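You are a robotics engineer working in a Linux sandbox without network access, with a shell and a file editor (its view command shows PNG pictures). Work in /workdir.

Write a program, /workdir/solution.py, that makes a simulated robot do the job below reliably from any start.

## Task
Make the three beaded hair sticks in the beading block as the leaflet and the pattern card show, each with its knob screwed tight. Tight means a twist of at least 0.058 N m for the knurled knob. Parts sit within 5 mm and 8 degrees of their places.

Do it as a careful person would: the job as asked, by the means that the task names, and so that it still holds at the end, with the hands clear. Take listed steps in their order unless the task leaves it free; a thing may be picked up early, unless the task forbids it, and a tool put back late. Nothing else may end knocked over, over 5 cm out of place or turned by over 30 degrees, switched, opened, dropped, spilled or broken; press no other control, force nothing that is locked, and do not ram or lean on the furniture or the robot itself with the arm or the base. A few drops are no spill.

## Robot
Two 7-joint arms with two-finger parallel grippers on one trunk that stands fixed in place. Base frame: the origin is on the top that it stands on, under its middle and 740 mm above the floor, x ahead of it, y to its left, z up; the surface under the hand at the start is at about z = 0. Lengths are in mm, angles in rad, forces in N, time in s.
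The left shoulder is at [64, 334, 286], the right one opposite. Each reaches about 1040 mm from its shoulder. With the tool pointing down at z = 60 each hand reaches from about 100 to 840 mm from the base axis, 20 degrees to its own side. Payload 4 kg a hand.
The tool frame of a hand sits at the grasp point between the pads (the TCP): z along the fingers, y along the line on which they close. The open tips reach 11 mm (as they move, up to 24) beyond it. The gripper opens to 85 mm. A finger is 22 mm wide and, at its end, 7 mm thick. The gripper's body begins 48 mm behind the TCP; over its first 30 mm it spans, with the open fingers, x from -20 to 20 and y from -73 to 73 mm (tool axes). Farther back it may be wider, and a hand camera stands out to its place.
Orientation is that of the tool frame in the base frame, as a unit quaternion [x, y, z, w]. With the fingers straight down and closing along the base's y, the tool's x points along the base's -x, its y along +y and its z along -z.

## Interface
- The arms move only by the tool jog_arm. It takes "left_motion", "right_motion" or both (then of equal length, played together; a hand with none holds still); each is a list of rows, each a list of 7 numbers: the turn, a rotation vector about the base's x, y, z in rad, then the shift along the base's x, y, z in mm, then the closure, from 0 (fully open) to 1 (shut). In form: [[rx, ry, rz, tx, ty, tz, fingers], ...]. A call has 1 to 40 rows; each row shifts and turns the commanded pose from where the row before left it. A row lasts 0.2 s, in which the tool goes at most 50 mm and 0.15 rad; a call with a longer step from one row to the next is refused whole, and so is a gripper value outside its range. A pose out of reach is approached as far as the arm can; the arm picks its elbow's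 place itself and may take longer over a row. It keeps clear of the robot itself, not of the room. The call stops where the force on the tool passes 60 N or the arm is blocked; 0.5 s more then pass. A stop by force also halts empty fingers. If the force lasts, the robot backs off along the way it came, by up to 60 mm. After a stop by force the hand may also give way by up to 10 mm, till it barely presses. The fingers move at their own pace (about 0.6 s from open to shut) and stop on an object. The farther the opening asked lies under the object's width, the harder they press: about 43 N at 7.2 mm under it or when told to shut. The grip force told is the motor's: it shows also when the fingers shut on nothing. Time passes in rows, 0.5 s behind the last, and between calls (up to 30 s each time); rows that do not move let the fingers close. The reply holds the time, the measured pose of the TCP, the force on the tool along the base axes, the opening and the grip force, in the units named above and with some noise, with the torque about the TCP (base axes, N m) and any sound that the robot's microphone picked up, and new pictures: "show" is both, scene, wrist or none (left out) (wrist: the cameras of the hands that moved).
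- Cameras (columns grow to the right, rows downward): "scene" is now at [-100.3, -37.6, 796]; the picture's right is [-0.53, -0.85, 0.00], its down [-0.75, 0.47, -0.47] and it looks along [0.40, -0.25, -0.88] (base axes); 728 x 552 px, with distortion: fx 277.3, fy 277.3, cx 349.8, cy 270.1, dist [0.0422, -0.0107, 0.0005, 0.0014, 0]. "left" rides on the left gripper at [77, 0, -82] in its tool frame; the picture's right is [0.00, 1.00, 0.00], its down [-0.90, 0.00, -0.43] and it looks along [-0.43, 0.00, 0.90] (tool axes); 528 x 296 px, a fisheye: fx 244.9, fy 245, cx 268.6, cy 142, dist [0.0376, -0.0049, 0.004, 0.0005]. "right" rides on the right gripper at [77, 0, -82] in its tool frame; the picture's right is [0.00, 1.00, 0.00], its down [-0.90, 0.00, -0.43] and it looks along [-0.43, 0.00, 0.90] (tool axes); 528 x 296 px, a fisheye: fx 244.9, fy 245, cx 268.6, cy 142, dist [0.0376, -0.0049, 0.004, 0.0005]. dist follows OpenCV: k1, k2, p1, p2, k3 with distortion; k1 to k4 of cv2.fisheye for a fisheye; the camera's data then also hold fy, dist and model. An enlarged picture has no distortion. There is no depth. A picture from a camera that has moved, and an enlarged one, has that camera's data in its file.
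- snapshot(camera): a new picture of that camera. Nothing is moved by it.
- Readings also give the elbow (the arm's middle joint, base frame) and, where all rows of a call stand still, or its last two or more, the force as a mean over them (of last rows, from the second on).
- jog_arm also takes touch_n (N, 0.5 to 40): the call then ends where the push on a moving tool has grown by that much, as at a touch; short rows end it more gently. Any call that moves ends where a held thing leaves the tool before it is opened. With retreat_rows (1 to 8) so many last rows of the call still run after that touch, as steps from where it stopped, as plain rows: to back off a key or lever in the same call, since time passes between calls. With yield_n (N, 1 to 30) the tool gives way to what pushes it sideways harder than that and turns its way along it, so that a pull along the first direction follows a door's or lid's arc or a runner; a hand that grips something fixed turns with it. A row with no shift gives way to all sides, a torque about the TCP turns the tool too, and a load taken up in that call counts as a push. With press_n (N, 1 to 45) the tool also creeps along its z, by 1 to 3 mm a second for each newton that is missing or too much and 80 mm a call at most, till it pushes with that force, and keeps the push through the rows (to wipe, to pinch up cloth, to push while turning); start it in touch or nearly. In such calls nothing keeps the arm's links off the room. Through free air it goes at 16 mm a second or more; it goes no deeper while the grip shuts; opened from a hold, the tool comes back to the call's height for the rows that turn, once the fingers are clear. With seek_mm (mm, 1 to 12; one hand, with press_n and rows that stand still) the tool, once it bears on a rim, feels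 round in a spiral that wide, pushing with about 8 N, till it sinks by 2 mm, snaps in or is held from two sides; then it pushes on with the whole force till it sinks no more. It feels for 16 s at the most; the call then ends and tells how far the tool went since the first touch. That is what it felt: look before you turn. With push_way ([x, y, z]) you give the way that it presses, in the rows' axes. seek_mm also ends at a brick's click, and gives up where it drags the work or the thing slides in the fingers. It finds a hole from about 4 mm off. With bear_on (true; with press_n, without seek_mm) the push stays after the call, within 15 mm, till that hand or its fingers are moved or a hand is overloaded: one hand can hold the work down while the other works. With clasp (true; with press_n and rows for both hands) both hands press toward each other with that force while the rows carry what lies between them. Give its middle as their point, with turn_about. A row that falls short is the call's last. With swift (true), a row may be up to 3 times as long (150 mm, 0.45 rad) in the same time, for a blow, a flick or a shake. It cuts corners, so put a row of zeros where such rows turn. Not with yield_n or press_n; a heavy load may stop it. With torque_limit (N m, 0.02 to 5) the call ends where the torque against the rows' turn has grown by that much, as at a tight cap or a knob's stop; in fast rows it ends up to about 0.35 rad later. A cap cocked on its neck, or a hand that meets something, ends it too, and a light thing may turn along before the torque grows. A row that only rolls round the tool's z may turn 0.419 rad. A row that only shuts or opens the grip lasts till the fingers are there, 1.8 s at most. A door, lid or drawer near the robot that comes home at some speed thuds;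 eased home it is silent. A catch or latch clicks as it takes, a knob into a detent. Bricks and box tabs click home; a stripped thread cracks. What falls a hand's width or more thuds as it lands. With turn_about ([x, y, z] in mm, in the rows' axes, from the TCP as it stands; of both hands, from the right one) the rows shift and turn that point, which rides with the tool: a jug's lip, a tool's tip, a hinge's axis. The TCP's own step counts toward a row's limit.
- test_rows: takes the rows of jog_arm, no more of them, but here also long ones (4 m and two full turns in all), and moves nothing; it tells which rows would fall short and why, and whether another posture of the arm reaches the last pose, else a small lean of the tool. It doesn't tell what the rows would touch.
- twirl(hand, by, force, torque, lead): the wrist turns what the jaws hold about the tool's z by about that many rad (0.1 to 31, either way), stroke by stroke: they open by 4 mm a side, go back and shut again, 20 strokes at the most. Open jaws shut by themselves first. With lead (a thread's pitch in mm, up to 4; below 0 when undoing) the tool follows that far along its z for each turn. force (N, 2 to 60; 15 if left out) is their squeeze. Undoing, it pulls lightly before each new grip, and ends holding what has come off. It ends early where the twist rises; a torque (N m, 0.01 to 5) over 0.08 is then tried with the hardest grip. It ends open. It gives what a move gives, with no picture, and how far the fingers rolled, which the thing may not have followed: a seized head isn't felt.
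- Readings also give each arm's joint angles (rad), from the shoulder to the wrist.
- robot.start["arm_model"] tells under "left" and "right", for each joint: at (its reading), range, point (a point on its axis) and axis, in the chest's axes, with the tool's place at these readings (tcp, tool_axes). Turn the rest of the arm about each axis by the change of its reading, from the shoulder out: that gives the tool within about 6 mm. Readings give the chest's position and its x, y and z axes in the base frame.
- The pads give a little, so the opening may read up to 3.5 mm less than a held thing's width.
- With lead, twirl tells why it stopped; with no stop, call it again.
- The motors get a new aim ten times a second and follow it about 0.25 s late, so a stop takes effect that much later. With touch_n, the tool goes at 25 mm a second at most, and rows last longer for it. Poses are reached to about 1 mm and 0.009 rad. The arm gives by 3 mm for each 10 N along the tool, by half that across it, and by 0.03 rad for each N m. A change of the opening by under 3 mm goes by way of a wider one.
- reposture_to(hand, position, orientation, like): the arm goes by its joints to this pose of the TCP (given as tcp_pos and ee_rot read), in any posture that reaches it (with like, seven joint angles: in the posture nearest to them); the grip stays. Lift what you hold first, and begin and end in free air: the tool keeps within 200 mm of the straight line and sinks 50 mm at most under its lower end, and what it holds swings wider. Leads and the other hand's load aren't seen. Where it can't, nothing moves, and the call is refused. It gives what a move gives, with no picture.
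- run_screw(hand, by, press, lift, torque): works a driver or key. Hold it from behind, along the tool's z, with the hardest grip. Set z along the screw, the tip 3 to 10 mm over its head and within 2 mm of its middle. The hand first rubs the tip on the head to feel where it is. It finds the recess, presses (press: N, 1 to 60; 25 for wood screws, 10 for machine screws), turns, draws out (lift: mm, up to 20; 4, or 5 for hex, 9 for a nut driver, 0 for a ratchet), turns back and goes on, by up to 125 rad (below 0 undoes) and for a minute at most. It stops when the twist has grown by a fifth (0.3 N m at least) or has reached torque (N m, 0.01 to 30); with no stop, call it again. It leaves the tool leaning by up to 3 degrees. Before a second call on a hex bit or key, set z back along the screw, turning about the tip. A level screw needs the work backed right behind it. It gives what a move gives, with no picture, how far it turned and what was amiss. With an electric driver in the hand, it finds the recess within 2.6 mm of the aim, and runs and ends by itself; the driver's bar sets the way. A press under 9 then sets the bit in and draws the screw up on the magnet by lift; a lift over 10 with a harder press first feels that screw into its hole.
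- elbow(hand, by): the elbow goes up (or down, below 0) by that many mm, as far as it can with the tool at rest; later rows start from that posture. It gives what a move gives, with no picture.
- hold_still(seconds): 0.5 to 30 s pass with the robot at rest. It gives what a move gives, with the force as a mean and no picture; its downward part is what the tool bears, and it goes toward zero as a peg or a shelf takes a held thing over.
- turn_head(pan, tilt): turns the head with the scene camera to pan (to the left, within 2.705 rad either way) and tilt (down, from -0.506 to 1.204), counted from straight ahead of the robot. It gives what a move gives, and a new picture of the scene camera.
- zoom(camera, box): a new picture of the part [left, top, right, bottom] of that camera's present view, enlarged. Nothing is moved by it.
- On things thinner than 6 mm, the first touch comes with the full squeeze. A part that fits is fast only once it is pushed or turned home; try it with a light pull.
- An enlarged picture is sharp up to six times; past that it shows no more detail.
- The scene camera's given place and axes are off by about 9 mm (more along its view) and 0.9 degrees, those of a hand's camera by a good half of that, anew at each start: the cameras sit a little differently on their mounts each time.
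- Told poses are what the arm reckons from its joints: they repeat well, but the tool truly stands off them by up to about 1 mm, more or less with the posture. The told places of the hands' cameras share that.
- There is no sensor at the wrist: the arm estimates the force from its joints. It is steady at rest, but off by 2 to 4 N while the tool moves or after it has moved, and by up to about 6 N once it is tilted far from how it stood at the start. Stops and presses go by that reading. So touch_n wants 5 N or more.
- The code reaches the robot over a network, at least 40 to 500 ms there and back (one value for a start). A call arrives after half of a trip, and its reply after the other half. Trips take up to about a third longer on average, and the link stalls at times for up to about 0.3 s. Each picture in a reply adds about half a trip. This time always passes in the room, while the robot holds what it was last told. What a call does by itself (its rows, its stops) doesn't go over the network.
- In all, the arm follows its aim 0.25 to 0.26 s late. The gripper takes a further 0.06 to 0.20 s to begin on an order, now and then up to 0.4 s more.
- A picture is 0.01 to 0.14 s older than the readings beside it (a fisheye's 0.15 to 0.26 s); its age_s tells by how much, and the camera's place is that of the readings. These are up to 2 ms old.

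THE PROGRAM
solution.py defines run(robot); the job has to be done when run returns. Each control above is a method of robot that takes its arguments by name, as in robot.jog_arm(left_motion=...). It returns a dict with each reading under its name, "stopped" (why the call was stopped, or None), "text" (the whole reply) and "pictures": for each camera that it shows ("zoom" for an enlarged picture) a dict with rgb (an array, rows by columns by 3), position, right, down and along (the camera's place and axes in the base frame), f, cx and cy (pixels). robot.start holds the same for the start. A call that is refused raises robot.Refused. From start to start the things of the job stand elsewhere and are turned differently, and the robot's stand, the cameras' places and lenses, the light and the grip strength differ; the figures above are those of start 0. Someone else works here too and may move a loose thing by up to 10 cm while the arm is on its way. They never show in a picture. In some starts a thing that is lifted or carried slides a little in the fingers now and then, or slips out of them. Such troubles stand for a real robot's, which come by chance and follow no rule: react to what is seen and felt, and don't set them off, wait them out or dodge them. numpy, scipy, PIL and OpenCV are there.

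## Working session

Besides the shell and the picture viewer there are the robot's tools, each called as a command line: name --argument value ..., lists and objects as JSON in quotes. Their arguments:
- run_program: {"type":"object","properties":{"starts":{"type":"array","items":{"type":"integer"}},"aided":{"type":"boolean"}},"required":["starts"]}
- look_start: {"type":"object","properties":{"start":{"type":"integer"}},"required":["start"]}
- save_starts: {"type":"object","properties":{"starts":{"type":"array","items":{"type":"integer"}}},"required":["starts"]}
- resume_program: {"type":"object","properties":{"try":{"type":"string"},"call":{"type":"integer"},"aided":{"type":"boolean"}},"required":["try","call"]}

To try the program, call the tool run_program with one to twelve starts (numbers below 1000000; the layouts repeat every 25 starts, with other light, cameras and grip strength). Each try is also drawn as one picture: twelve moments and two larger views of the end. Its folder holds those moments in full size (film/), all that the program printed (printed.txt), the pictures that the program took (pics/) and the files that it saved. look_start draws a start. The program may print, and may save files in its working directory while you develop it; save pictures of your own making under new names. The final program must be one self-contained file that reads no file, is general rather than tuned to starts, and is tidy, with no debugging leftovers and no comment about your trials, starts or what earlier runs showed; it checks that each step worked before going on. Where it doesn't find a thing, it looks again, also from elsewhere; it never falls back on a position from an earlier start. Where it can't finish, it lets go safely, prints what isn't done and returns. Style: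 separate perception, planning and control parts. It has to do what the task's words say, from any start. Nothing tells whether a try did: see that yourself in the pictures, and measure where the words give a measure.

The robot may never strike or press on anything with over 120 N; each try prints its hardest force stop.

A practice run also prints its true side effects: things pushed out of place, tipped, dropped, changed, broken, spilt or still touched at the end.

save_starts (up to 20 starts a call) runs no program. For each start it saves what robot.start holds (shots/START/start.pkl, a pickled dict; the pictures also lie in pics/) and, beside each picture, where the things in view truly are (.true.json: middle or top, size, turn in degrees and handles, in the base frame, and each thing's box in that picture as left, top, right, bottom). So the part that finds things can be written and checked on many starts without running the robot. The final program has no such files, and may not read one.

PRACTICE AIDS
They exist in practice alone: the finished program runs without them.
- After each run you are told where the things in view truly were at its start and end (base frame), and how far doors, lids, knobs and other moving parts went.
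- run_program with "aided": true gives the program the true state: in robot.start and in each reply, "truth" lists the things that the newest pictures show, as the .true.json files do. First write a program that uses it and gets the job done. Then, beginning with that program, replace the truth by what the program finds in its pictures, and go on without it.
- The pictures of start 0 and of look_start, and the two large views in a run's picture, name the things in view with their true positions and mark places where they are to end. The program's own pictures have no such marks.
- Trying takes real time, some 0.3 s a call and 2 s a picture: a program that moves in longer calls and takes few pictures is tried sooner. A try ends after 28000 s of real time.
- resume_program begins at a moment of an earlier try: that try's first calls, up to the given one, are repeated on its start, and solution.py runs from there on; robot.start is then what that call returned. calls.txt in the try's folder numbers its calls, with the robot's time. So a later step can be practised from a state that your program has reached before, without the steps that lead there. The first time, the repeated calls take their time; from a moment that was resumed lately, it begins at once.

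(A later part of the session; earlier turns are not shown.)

run_program --starts '[0,2,6,9]' --aided true

```text
start 0: the program ran to its end; ended at 409 s after 272 calls; force stops 0; side effects: none; picture: runs/023_start0/film.png
truly, at the start (base frame, mm): hair stick middle [29.0, -210.0, 20.0], turned 45.0 degrees; cube bead middle [311.0, -245.0, 7.0], turned -130.0 degrees; disc bead middle [169.0, -393.0, 5.0], turned -77.0 degrees; barrel bead middle [288.0, -425.0, 7.0], turned -44.0 degrees; hexagon bead middle [364.0, -455.0, 8.0], turned -155.0 degrees; hair stick middle [63.0, -176.0, 20.0], turned 45.0 degrees; barrel bead middle [195.0, -552.0, 7.0], turned 27.0 degrees; hexagon bead middle [535.0, -750.0, 6.0], turned -71.0 degrees; cube bead middle [501.0, -459.0, 7.0], turned -56.0 degrees; disc bead middle [129.0, -284.0, 5.0], turned 165.0 degrees; hair stick middle [97.0, -142.0, 20.0], turned 45.0 degrees; disc bead middle [402.0, -446.0, 13.0], turned 44.0 degrees; cube bead middle [547.0, -474.0, 7.0], turned 110.0 degrees; hexagon bead middle [198.0, -482.0, 6.0], turned 57.0 degrees; barrel bead middle [630.0, -677.0, 7.0], turned -158.0 degrees; knurled knob middle [170.0, -514.0, 8.0], turned -144.0 degrees
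truly, at the end (base frame, mm): hair stick middle [273.0, -332.0, 89.0], turned -23.0 degrees; cube bead middle [311.0, -245.0, 7.0], turned -130.0 degrees; disc bead middle [169.0, -393.0, 5.0], turned -77.0 degrees; barrel bead middle [288.0, -425.0, 7.0], turned -44.0 degrees; hexagon bead middle [364.0, -455.0, 8.0], turned -155.0 degrees; hair stick middle [331.0, -385.0, 89.0], turned -35.0 degrees; barrel bead middle [272.0, -332.0, 124.0], turned 27.0 degrees; hexagon bead middle [535.0, -750.0, 6.0], turned -71.0 degrees; cube bead middle [222.0, -280.0, 124.0], turned -45.0 degrees; disc bead middle [129.0, -284.0, 5.0], turned 165.0 degrees; hair stick middle [223.0, -280.0, 89.0], turned -65.0 degrees; disc bead middle [332.0, -384.0, 121.0], turned 60.0 degrees; cube bead middle [547.0, -474.0, 7.0], turned 110.0 degrees; hexagon bead middle [198.0, -482.0, 6.0], turned 57.0 degrees; barrel bead middle [630.0, -677.0, 7.0], turned -158.0 degrees; knurled knob middle [170.0, -514.0, 8.0], turned -144.0 degrees
trying again: the fingers did not shut on what they went for
trying again: the purple part is not where it was
giving up: dev stop
stick 1 is not done: the white bead is not on, the pink bead is not on, the yellow bead is not on, its knob is not tight
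stick 2 is not done: the yellow bead is not on, the teal bead is not on, the red bead is not on, its knob is not tight
stick 3 is not done: the blue bead is not on, the green bead is not on, the pink bead is not on, its knob is not tight

start 2: the program ran to its end; ended at 343 s after 210 calls; force stops 0; side effects: none; picture: runs/023_start2/film.png
truly, at the start (base frame, mm): hair stick middle [29.0, -210.0, 20.0], turned 45.0 degrees; cube bead middle [494.0, -632.0, 15.0], turned 119.0 degrees; disc bead middle [559.0, -714.0, 5.0], turned -175.0 degrees; barrel bead middle [568.0, -457.0, 7.0], turned -116.0 degrees; hexagon bead middle [186.0, -333.0, 6.0], turned -53.0 degrees; hair stick middle [63.0, -176.0, 20.0], turned 45.0 degrees; barrel bead middle [301.0, -477.0, 7.0], turned 26.0 degrees; hexagon bead middle [330.0, -618.0, 6.0], turned -89.0 degrees; cube bead middle [268.0, -231.0, 7.0], turned -130.0 degrees; disc bead middle [235.0, -472.0, 5.0], turned -54.0 degrees; hair stick middle [97.0, -142.0, 20.0], turned 45.0 degrees; disc bead middle [461.0, -388.0, 5.0], turned 84.0 degrees; cube bead middle [283.0, -428.0, 7.0], turned 7.0 degrees; hexagon bead middle [164.0, -446.0, 6.0], turned 116.0 degrees; barrel bead middle [575.0, -503.0, 7.0], turned 179.0 degrees; knurled knob middle [472.0, -261.0, 8.0], turned 131.0 degrees
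truly, at the end (base frame, mm): hair stick middle [276.0, -335.0, 89.0], turned -20.0 degrees; cube bead middle [219.0, -281.0, 124.0], turned 131.0 degrees; disc bead middle [559.0, -714.0, 5.0], turned -175.0 degrees; barrel bead middle [568.0, -457.0, 7.0], turned -116.0 degrees; hexagon bead middle [186.0, -333.0, 6.0], turned -53.0 degrees; hair stick middle [328.0, -387.0, 89.0], turned -34.0 degrees; barrel bead middle [276.0, -337.0, 124.0], turned 40.0 degrees; hexagon bead middle [330.0, -618.0, 6.0], turned -89.0 degrees; cube bead middle [268.0, -231.0, 7.0], turned -130.0 degrees; disc bead middle [235.0, -472.0, 5.0], turned -54.0 degrees; hair stick middle [220.0, -280.0, 89.0], turned -60.0 degrees; disc bead middle [328.0, -388.0, 121.0], turned 98.0 degrees; cube bead middle [283.0, -428.0, 7.0], turned 7.0 degrees; hexagon bead middle [164.0, -446.0, 6.0], turned 116.0 degrees; barrel bead middle [575.0, -503.0, 7.0], turned 179.0 degrees; knurled knob middle [472.0, -261.0, 8.0], turned 131.0 degrees
trying again: the left hand has no way to where it is needed
giving up: dev stop
stick 1 is not done: the white bead is not on, the pink bead is not on, the yellow bead is not on, its knob is not tight
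stick 2 is not done: the yellow bead is not on, the teal bead is not on, the red bead is not on, its knob is not tight
stick 3 is not done: the blue bead is not on, the green bead is not on, the pink bead is not on, its knob is not tight

start 6: the program ran to its end; ended at 390 s after 207 calls; force stops 0; side effects: none; picture: runs/023_start6/film.png
truly, at the start (base frame, mm): hair stick middle [29.0, -210.0, 20.0], turned 45.0 degrees; cube bead middle [522.0, -472.0, 7.0], turned -55.0 degrees; disc bead middle [196.0, -372.0, 5.0], turned 160.0 degrees; barrel bead middle [352.0, -533.0, 15.0], turned 101.0 degrees; hexagon bead middle [389.0, -567.0, 14.0], turned -19.0 degrees; hair stick middle [63.0, -176.0, 20.0], turned 45.0 degrees; barrel bead middle [460.0, -638.0, 15.0], turned -136.0 degrees; hexagon bead middle [145.0, -360.0, 6.0], turned -70.0 degrees; cube bead middle [491.0, -613.0, 15.0], turned 164.0 degrees; disc bead middle [253.0, -219.0, 5.0], turned -177.0 degrees; hair stick middle [97.0, -142.0, 20.0], turned 45.0 degrees; disc bead middle [347.0, -321.0, 5.0], turned -2.0 degrees; cube bead middle [197.0, -435.0, 7.0], turned 63.0 degrees; hexagon bead middle [411.0, -491.0, 14.0], turned 49.0 degrees; barrel bead middle [284.0, -472.0, 7.0], turned -147.0 degrees; knurled knob middle [248.0, -531.0, 8.0], turned -23.0 degrees
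truly, at the end (base frame, mm): hair stick middle [275.0, -332.0, 89.0], turned -22.0 degrees; cube bead middle [522.0, -472.0, 7.0], turned -55.0 degrees; disc bead middle [196.0, -372.0, 5.0], turned 160.0 degrees; barrel bead middle [352.0, -533.0, 15.0], turned 101.0 degrees; hexagon bead middle [389.0, -567.0, 14.0], turned -19.0 degrees; hair stick middle [330.0, -385.0, 89.0], turned -31.0 degrees; barrel bead middle [276.0, -332.0, 124.0], turned -135.0 degrees; hexagon bead middle [145.0, -360.0, 6.0], turned -70.0 degrees; cube bead middle [222.0, -279.0, 124.0], turned -133.0 degrees; disc bead middle [253.0, -219.0, 5.0], turned -177.0 degrees; hair stick middle [222.0, -279.0, 89.0], turned -56.0 degrees; disc bead middle [330.0, -385.0, 122.0], turned -32.0 degrees; cube bead middle [197.0, -435.0, 7.0], turned 63.0 degrees; hexagon bead middle [411.0, -491.0, 14.0], turned 49.0 degrees; barrel bead middle [284.0, -472.0, 7.0], turned -147.0 degrees; knurled knob middle [248.0, -531.0, 8.0], turned -23.0 degrees
trying again: the left hand has no way to where it is needed
giving up: dev stop
stick 1 is not done: the white bead is not on, the pink bead is not on, the yellow bead is not on, its knob is not tight
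stick 2 is not done: the yellow bead is not on, the teal bead is not on, the red bead is not on, its knob is not tight
stick 3 is not done: the blue bead is not on, the green bead is not on, the pink bead is not on, its knob is not tight

start 9: the program ran to its end; ended at 622 s after 462 calls; force stops 0; side effects: none; picture: runs/023_start9/film.png
truly, at the start (base frame, mm): hair stick middle [29.0, -210.0, 20.0], turned 45.0 degrees; cube bead middle [219.0, -347.0, 7.0], turned 125.0 degrees; disc bead middle [277.0, -479.0, 5.0], turned -53.0 degrees; barrel bead middle [473.0, -780.0, 7.0], turned 153.0 degrees; hexagon bead middle [701.0, -556.0, 6.0], turned -84.0 degrees; hair stick middle [63.0, -176.0, 20.0], turned 45.0 degrees; barrel bead middle [181.0, -321.0, 7.0], turned -121.0 degrees; hexagon bead middle [415.0, -329.0, 6.0], turned 117.0 degrees; cube bead middle [644.0, -698.0, 7.0], turned 124.0 degrees; disc bead middle [602.0, -540.0, 5.0], turned -64.0 degrees; hair stick middle [97.0, -142.0, 20.0], turned 45.0 degrees; disc bead middle [503.0, -464.0, 5.0], turned 0.0 degrees; cube bead middle [470.0, -388.0, 7.0], turned -95.0 degrees; hexagon bead middle [621.0, -597.0, 6.0], turned 18.0 degrees; barrel bead middle [354.0, -441.0, 7.0], turned -14.0 degrees; knurled knob middle [443.0, -543.0, 16.0], turned -110.0 degrees
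truly, at the end (base frame, mm): hair stick middle [275.0, -331.0, 89.0], turned -2.0 degrees; cube bead middle [299.0, -585.0, 7.0], turned 59.0 degrees; disc bead middle [277.0, -479.0, 5.0], turned -53.0 degrees; barrel bead middle [473.0, -780.0, 7.0], turned 153.0 degrees; hexagon bead middle [701.0, -556.0, 6.0], turned -84.0 degrees; hair stick middle [329.0, -385.0, 89.0], turned -30.0 degrees; barrel bead middle [324.0, -649.0, 7.0], turned 120.0 degrees; hexagon bead middle [415.0, -329.0, 6.0], turned 117.0 degrees; cube bead middle [223.0, -276.0, 124.0], turned 134.0 degrees; disc bead middle [602.0, -540.0, 5.0], turned -64.0 degrees; hair stick middle [223.0, -278.0, 89.0], turned -46.0 degrees; disc bead middle [503.0, -464.0, 5.0], turned 0.0 degrees; cube bead middle [470.0, -388.0, 7.0], turned -95.0 degrees; hexagon bead middle [621.0, -597.0, 6.0], turned 18.0 degrees; barrel bead middle [354.0, -441.0, 7.0], turned -14.0 degrees; knurled knob middle [443.0, -543.0, 16.0], turned -110.0 degrees
trying again: the left hand has no way to where it is needed
trying again: the right hand has no way to where it is needed
trying again: the fingers did not shut on what they went for
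trying again: the teal part is not where it was
trying again: the right hand has no way to where it is needed
trying again: the right hand has no way to where it is needed
trying again: the right hand has no way to where it is needed
trying again: the right hand has no way to where it is needed
trying again: the right hand has no way to where it is needed
trying again: the right hand has no way to where it is needed
trying again: the right hand has no way to where it is needed
giving up: the right hand has no way to where it is needed
stick 1 is not done: the white bead is not on, the pink bead is not on, the yellow bead is not on, its knob is not tight
stick 2 is not done: the purple bead is not on, the yellow bead is not on, the teal bead is not on, the red bead is not on, its knob is not tight
stick 3 is not done: the white bead is not on, the blue bead is not on, the green bead is not on, the pink bead is not on, its knob is not tight
```

```bash
cd /workdir; cat /tmp/m0.txt /tmp/m1.txt | cut -c1-300; awk '/STEP stand/{f=1} f' runs/023_start2/log.txt | cut -c1-260 | sed -n 1,75p
```

```text
== layout 0
  add_bead 431 red@[293, -111] 92s | take:f105 l-20 c21 g39 z197 5s | take:BLOCKED[3.7] | go_to:f-90 l-30 c2 g40 z240 8s | take:f75 l-20 c21 g12 z194 7s | take:f-45 l48 c18 g6 z26 12s [cpu3.7] | take:f-45 l48 c17 g6 z26 1s [cpu3.5] | put_down:f15 l48 c5 g9 z26 10s | go_to:f0 l0 c3 g40 z430 11s | tak
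   sim 981 cpu 71
== layout 2
trying again: the left hand has no way to where it is needed
trying again: the left hand has no way to where it is needed
trying again: the left hand has no way to where it is needed
trying again: the left hand has no way to where it is needed
trying again: the left hand has no way to where it is needed
trying again: the left hand has no way to where it is needed
trying again: the left hand has no way to where it is needed
  add_knob 504 brass@[517, 148] 181s | go_to:f0 l0 c1 g40 z450 6s | take:f-45 l0 c14 g32 z207 8s | take:BLOCKED[2.6] | go_to:f-90 l-30 c1 g40 z240 6s | take:f45 l20 c21 g40 z197 6s | take:BLOCKED[2.6] | go_to:f0 l0 c1 g40 z430 6s | take:f-45 l0 c14 g32 z208 6s | take:BLOCKED[2.6] | go_to:f-90 l-30 c
GAVE UP the left hand has no way to where it is needed
   sim 1103 cpu 109
== layout 4
   sim 981 cpu 100
== layout 6
   sim 914 cpu 72
== layout 8
   sim 946 cpu 64
== layout 10
trying again: the left hand has no way to where it is needed
trying again: the left hand has no way to where it is needed
trying again: the left hand has no way to where it is needed
trying again: the left hand has no way to where it is needed
trying again: the left hand has no way to where it is needed
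trying again: the left hand has no way to where it is needed
trying again: the left hand has no way to where it is needed
  add_bead 430 teal@[340, -135] 184s | take:f-15 l-20 c21 g40 z197 6s | take:BLOCKED[0.7] | go_to:f-90 l-30 c2 g40 z240 7s | take:f105 l-20 c22 g15 z197 8s | take:BLOCKED[0.7] | go_to:f0 l0 c2 g40 z450 7s | take:f-15 l-20 c20 g40 z197 5s | take:BLOCKED[0.7] | go_to:f-90 l-30 c1 g40 z240 4s | take:f1
GAVE UP the left hand has no way to where it is needed
   sim 590 cpu 41
== layout 1
   sim 865 cpu 44
== layout 3
   sim 928 cpu 65
== layout 5
   sim 886 cpu 59
== layout 7
   sim 889 cpu 65
== layout 9
trying again: the left hand has no way to where it is needed
trying again: the left hand has no way to where it is needed
trying again: the left hand has no way to where it is needed
trying again: the left hand has no way to where it is needed
trying again: the left hand has no way to where it is needed
trying again: the left hand has no way to where it is needed
trying again: the left hand has no way to where it is needed
  add_bead 355 teal@[397, -89] 179s | go_to:f0 l0 c3 g40 z430 11s | take:f-15 l0 c14 g24 z207 4s | take:BLOCKED[0.8] | go_to:f-90 l-30 c1 g40 z240 4s | take:f-15 l0 c14 g24 z207 7s | take:BLOCKED[0.8] | go_to:f0 l0 c2 g40 z430 7s | take:f-15 l0 c14 g24 z207 4s | take:BLOCKED[0.7] | go_to:f-90 l-30 c
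GAVE UP the left hand has no way to where it is needed
   sim 328 cpu 34
== layout 11
   sim 950 cpu 80
==== STEP stand [array([503.9, -40.7,  50. ])] t 93.1
  56 t= 103.0 cpu= 5.3 repos l [] [227.8 -42.8 198.5] o=85.1 F=[-0.2  0.1 -1.1] q=[1.09, 0.66, -0.33, 1.34, -0.08, 1.2, -0.52] dq=0.02 reach<take<stand
  57 t= 103.0 cpu= 0.0 test_ l [2] reach<take<stand
  58 t= 104.5 cpu= 0.0 jog_a l [1] [227.8 -42.9 198.2] o=28.5 F=[-0.3  0.  -1.1] open_to<reach<take<stand
  59 t= 104.5 cpu= 0.0 zoom l [[196, 32, 345, 181]] close_up<take<stand
      * measure_stick (array([190.7, -80.8,  19.8]), (array([184. , -84. ,   5.4]), [0.701, -0.708, -0.08]), 'TRUE hair stick [169.  -79.9  20. ] tilt 90 yaw 45.0')
  60 t= 104.5 cpu= 0.5 test_ l [2] reach<take<stand
  61 t= 107.0 cpu= 0.0 jog_a l [3] [188.3 -84.2  81.6] o=28.5 F=[-1.   0.9 -1.3] glide<reach<take<stand
  62 t= 107.0 cpu= 0.0 zoom l [[185, 33, 362, 210]] close_up<take<stand
      * measure_stick (array([184. , -84. ,   5.4]), (array([191.2, -80.5,  20.1]), [0.717, -0.697, -0.002]), 'TRUE hair stick [169.  -79.9  20. ] tilt 90 yaw 45.0')
  63 t= 107.0 cpu= 0.8 test_ l [2] reach<take<stand
  64 t= 109.7 cpu= 0.0 jog_a l [2] [207.9 -66.2  87.6] o=28.5 F=[-0.9  1.  -0.9] glide<reach<take<stand
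  65 t= 112.7 cpu= 0.0 jog_a l [12, 8] [198.8 -76.7  35.2] o=28.5 F=[ 0.9  1.6 -0.6] feel_to<pick_up<take<stand
  66 t= 113.9 cpu= 0.0 jog_a l [1] [198.7 -76.7  35. ] o=12.2 F=[ 0.5  1.  -0.3] grip<pick_up<take<stand
  67 t= 115.7 cpu= 0.0 jog_a l [6] [228.  -42.1 198.9] o=12.2 F=[ 0.6  0.7 -1. ] glide<pick_up<take<stand
  68 t= 120.4 cpu= 0.4 repos l [] [518.9 -84.5 470.9] o=11.5 F=[ 0.3  0.1 -2.6] q=[1.19, 0.5, -0.1, 1.3, 0.28, 0.15, 0.05] dq=0.08 reach<insert<stand
  69 t= 124.3 cpu= 0.0 repos l [] [488.8 -36.5 238.8] o=11.5 F=[-0.4 -1.  -0.4] q=[1.33, 0.82, 0.01, 1.85, -0.33, -0.94, 0.15] dq=0.01 reach<insert<stand
  70 t= 124.3 cpu= 0.0 test_ l [4] reach<insert<stand
  71 t= 125.5 cpu= 0.0 jog_a l [2] [489.2 -36.6 182.1] o=11.5 F=[-0.6 -0.3  0.2] glide<reach<insert<stand
  72 t= 125.5 cpu= 0.0 snaps l [] look<measure<insert<stand
  73 t= 125.5 cpu= 0.0 zoom r [[225, 111, 403, 289]] close_up<measure<insert<stand
      * measure_held_stick (array([-4.8,  0. , 16.4]), [0.985, 0.0, -0.171], 'q=0.60 at=[-2.7  0.5 13.9] axis=[0.985, -0.005, -0.175]', array([501.6, -40. , 154.8]), 'TRUE hair stick [502.8 -41.7 152. ] tilt 1 yaw -34.0')
  74 t= 125.5 cpu= 0.9 test_ l [4] reach<insert<stand
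  75 t= 128.4 cpu= 0.0 jog_a l [1] [491.4 -36.9 179.7] o=11.5 F=[-0.8  0.1  0.1] glide<reach<insert<stand
  76 t= 132.2 cpu= 0.0 jog_a l [16, 10] [491.3 -36.5 125. ] o=12.2 F=[-0.5 -0.6 -0.6] feel_to<insert<stand
  77 t= 134.3 cpu= 0.0 jog_a l [7, 10] [492.  -36.5 118.9] o=11.5 F=[-1.5  1.   4.7] feel_to<insert<stand
  78 t= 135.9 cpu= 0.0 jog_a l [1] [491.9 -36.5 118.6] o=27.5 F=[-0.9 -1.  -1. ] open_to<insert<stand
  79 t= 138.0 cpu= 0.0 jog_a l [7] [460.9 -29.4 235.5] o=27.5 F=[-1.7 -0.5 -1.1] glide<insert<stand
==== STEP stand [array([428.9, -40.8,  50. ])] t 138.0
  80 t= 141.7 cpu= 1.5 repos l [] [522.8 -28.5 416.4] o=27.5 F=[-0.8 -1.  -1.3] q=[1.18, 0.54, -0.1, 1.64, -0.43, -0.49, 0.18] dq=0.02 reach<take<stand
  81 t= 147.8 cpu= 0.0 repos l [] [261.6 -34.8 171.8] o=27.5 F=[ 0.8  1.  -2.2] q=[1.04, 0.82, -0.04, 1.27, -0.6, 1.33, 0.05] dq=0.04 reach<take<stand
  82 t= 147.8 cpu= 0.0 test_ l [2] reach<take<stand
  83 t= 147.8 cpu= 0.0 zoom l [[206, 37, 336, 167]] close_up<take<stand
      * measure_stick (array([ 192.7, -127.9,   22.4]), (array([ 181.7, -137. ,    7.2]), [0.687, -0.723, -0.067]), 'TRUE hair stick [ 169. -128.   20.] tilt 90 yaw 45.0')
PRINT trying again: the left hand has no way to where it is needed
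  84 t= 147.8 cpu= 1.9 test_ l [3] reach<take<stand
  85 t= 151.3 cpu= 0.0 jog_a l [1] [252.6 -41.9 171.3] o=27.5 F=[ 1.9  0.9 -1.2] glide<reach<take<stand
  86 t= 151.3 cpu= 0.0 zoom l [[197, 31, 332, 166]] close_up<take<stand
      * measure_stick (array([ 181.7, -137. ,    7.2]), (array([ 191.7, -129.1,   19.6]), [0.714, -0.7, -0.009]), 'TRUE hair stick [ 169. -128.   20.] tilt 90 yaw 45.0')
  87 t= 151.3 cpu= 0.6 test_ l [2] reach<take<stand
  88 t= 153.9 cpu= 0.0 jog_a l [3] [223.4 -90.3  80.5] o=27.5 F=[ 0.2  0.9 -1.2] glide<reach<take<stand
  89 t= 153.9 cpu= 0.0 zoom l [[198, 42, 350, 194]] close_up<take<stand
      * measure_stick (array([ 191.7, -129.1,   19.6]), (array([ 191.8, -128.7,   20.3]), [0.715, -0.699, -0.009]), 'TRUE hair stick [ 169. -128.   20.] tilt 90 yaw 45.0')
  90 t= 153.9 cpu= 0.9 test_ l [2] reach<take<stand
  91 t= 156.3 cpu= 0.0 jog_a l [1] [222.9 -90.1  80.7] o=27.5 F=[-0.6  1.2 -2. ] glide<reach<take<stand
  92 t= 159.1 cpu= 0.0 jog_a l [11, 8] [ 203.2 -118.9   35.9] o=27.5 F=[ 1.5  0.9 -0.9] feel_to<pick_up<take<stand
  93 t= 160.2 cpu= 0.0 jog_a l [1] [ 203.4 -118.8   36. ] o=12.2 F=[ 0.7  0.7 -0.7] grip<pick_up<take<stand
  94 t= 162.0 cpu= 0.0 jog_a l [6] [260.6 -32.5 171.8] o=12.2 F=[ 0.3  0.9 -1.7] glide<pick_up<take<stand
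  95 t= 167.6 cpu= 0.5 repos l [] [582.8 167.2 507. ] o=12.2 F=[-2.1 -0.4 -0.7] q=[0.86, 0.44, -0.09, 1.39, -0.81, -0.0, 0.35] dq=0.17 reach<insert<stand
  96 t= 170.8 cpu= 0.0 repos l [] [411.9 -33.9 242.2] o=12.2 F=[-0.5 -1.  -0.5] q=[1.3, 0.63, -0.02, 2.05, -0.2, -0.78, 0.1] dq=0.02 reach<insert<stand
  97 t= 170.8 cpu= 0.0 test_ l [4] reach<insert<stand
  98 t= 171.9 cpu= 0.0 jog_a l [2] [412.2 -33.4 185.3] o=12.2 F=[-1.   0.4 -1.3] glide<reach<insert<stand
  99 t= 171.9 cpu= 0.0 snaps l [] look<measure<insert<stand
 100 t= 171.9 cpu= 0.0 zoom r [[291, 113, 457, 279]] close_up<measure<insert<stand
      * measure_held_stick (array([-4.7,  0. , 21.3]), [0.943, 0.0, -0.334], 'q=0.50 at=[-6.3  0.5 19.3] axis=[0.938, -0.002, -0.346]', array([426.6, -39.6, 151. ]), 'TRUE hair stick [429.2 -41.7 151. ] tilt 1 yaw -20.0')
 101 t= 171.9 cpu= 0.9 test_ l [4] reach<insert<stand
 102 t= 174.5 cpu= 0.0 jog_a l [1] [414.1 -34.1 186.5] o=12.2 F=[-0.7  1.  -1.9] glide<reach<insert<stand
 103 t= 178.4 cpu= 0.0 jog_a l [16, 10] [414.4 -33.9 132.6] o=12.2 F=[-1.1  0.   0.4] feel_to<insert<stand
 104 t= 180.4 cpu= 0.0 jog_a l [7, 10] [414.4 -33.9 123.5] o=12.2 F=[-0.5  1.   1.8] feel_to<insert<stand
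 105 t= 181.6 cpu= 0.0 jog_a l [1] [414.1 -34.6 122.2] o=28.2 F=[-0.5  0.   0.4] open_to<insert<stand
 106 t= 183.7 cpu= 0.0 jog_a l [7] [386.6 -22.1 247.6] o=28.2 F=[-0.1 -0.4 -0.4] glide<insert<stand
==== STEP stand [array([353.9, -40.9,  50. ])] t 183.7
 107 t= 187.0 cpu= 1.9 repos l [] [387.8 -21.  317.3] o=28.2 F=[-0.3 -0.6 -1.5] q=[1.32, 0.41, -0.01, 2.07, -0.26, -0.56, 0.17] dq=0.01 reach<take<stand
 108 t= 194.2 cpu= 0.0 repos l [] [259.5 -32.2 194. ] o=28.2 F=[-0.6  0.7 -0.4] q=[1.29, 0.89, 0.01, 0.89, -0.18, 1.66, -0.49] dq=0.01 reach<take<stand
 109 t= 194.2 cpu= 0.0 test_ l [2] reach<take<stand
 110 t= 194.2 cpu= 0.0 zoom l [[204, 37, 338, 171]] close_up<take<stand
      * measure_stick (array([190.9, -32.8,  20.1]), (array([190.9, -32.6,  19.8]), [0.716, -0.698, -0.005]), 'TRUE hair stick [169.  -31.8  20. ] tilt 90 yaw 45.0')
 111 t= 194.2 cpu= 0.4 test_ l [2] reach<take<stand
 112 t= 196.6 cpu= 0.0 jog_a l [3] [220.1 -32.2  84.9] o=28.2 F=[-0.1  0.9  0.6] glide<reach<take<stand
 113 t= 196.6 cpu= 0.0 zoom l [[196, 41, 353, 198]] close_up<take<stand
      * measure_stick (array([190.9, -32.6,  19.8]), (array([191. , -32.7,  19.8]), [0.716, -0.698, -0.003]), 'TRUE hair stick [169.  -31.8  20. ] tilt 90 yaw 45.0')
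 114 t= 196.6 cpu= 0.7 test_ l [2] reach<take<stand
 115 t= 198.8 cpu= 0.0 jog_a l [1] [220.1 -31.7  85.2] o=28.2 F=[-0.2  1.7 -0.3] glide<reach<take<stand
 116 t= 201.6 cpu= 0.0 jog_a l [11, 8] [201.  -32.7  33.1] o=28.2 F=[-0.5  0.3  0.4] feel_to<pick_up<take<stand
 117 t= 202.8 cpu= 0.0 jog_a l [1] [201.4 -32.4  33.6] o=12.2 F=[-1.6  0.1  0.5] grip<pick_up<take<stand
```

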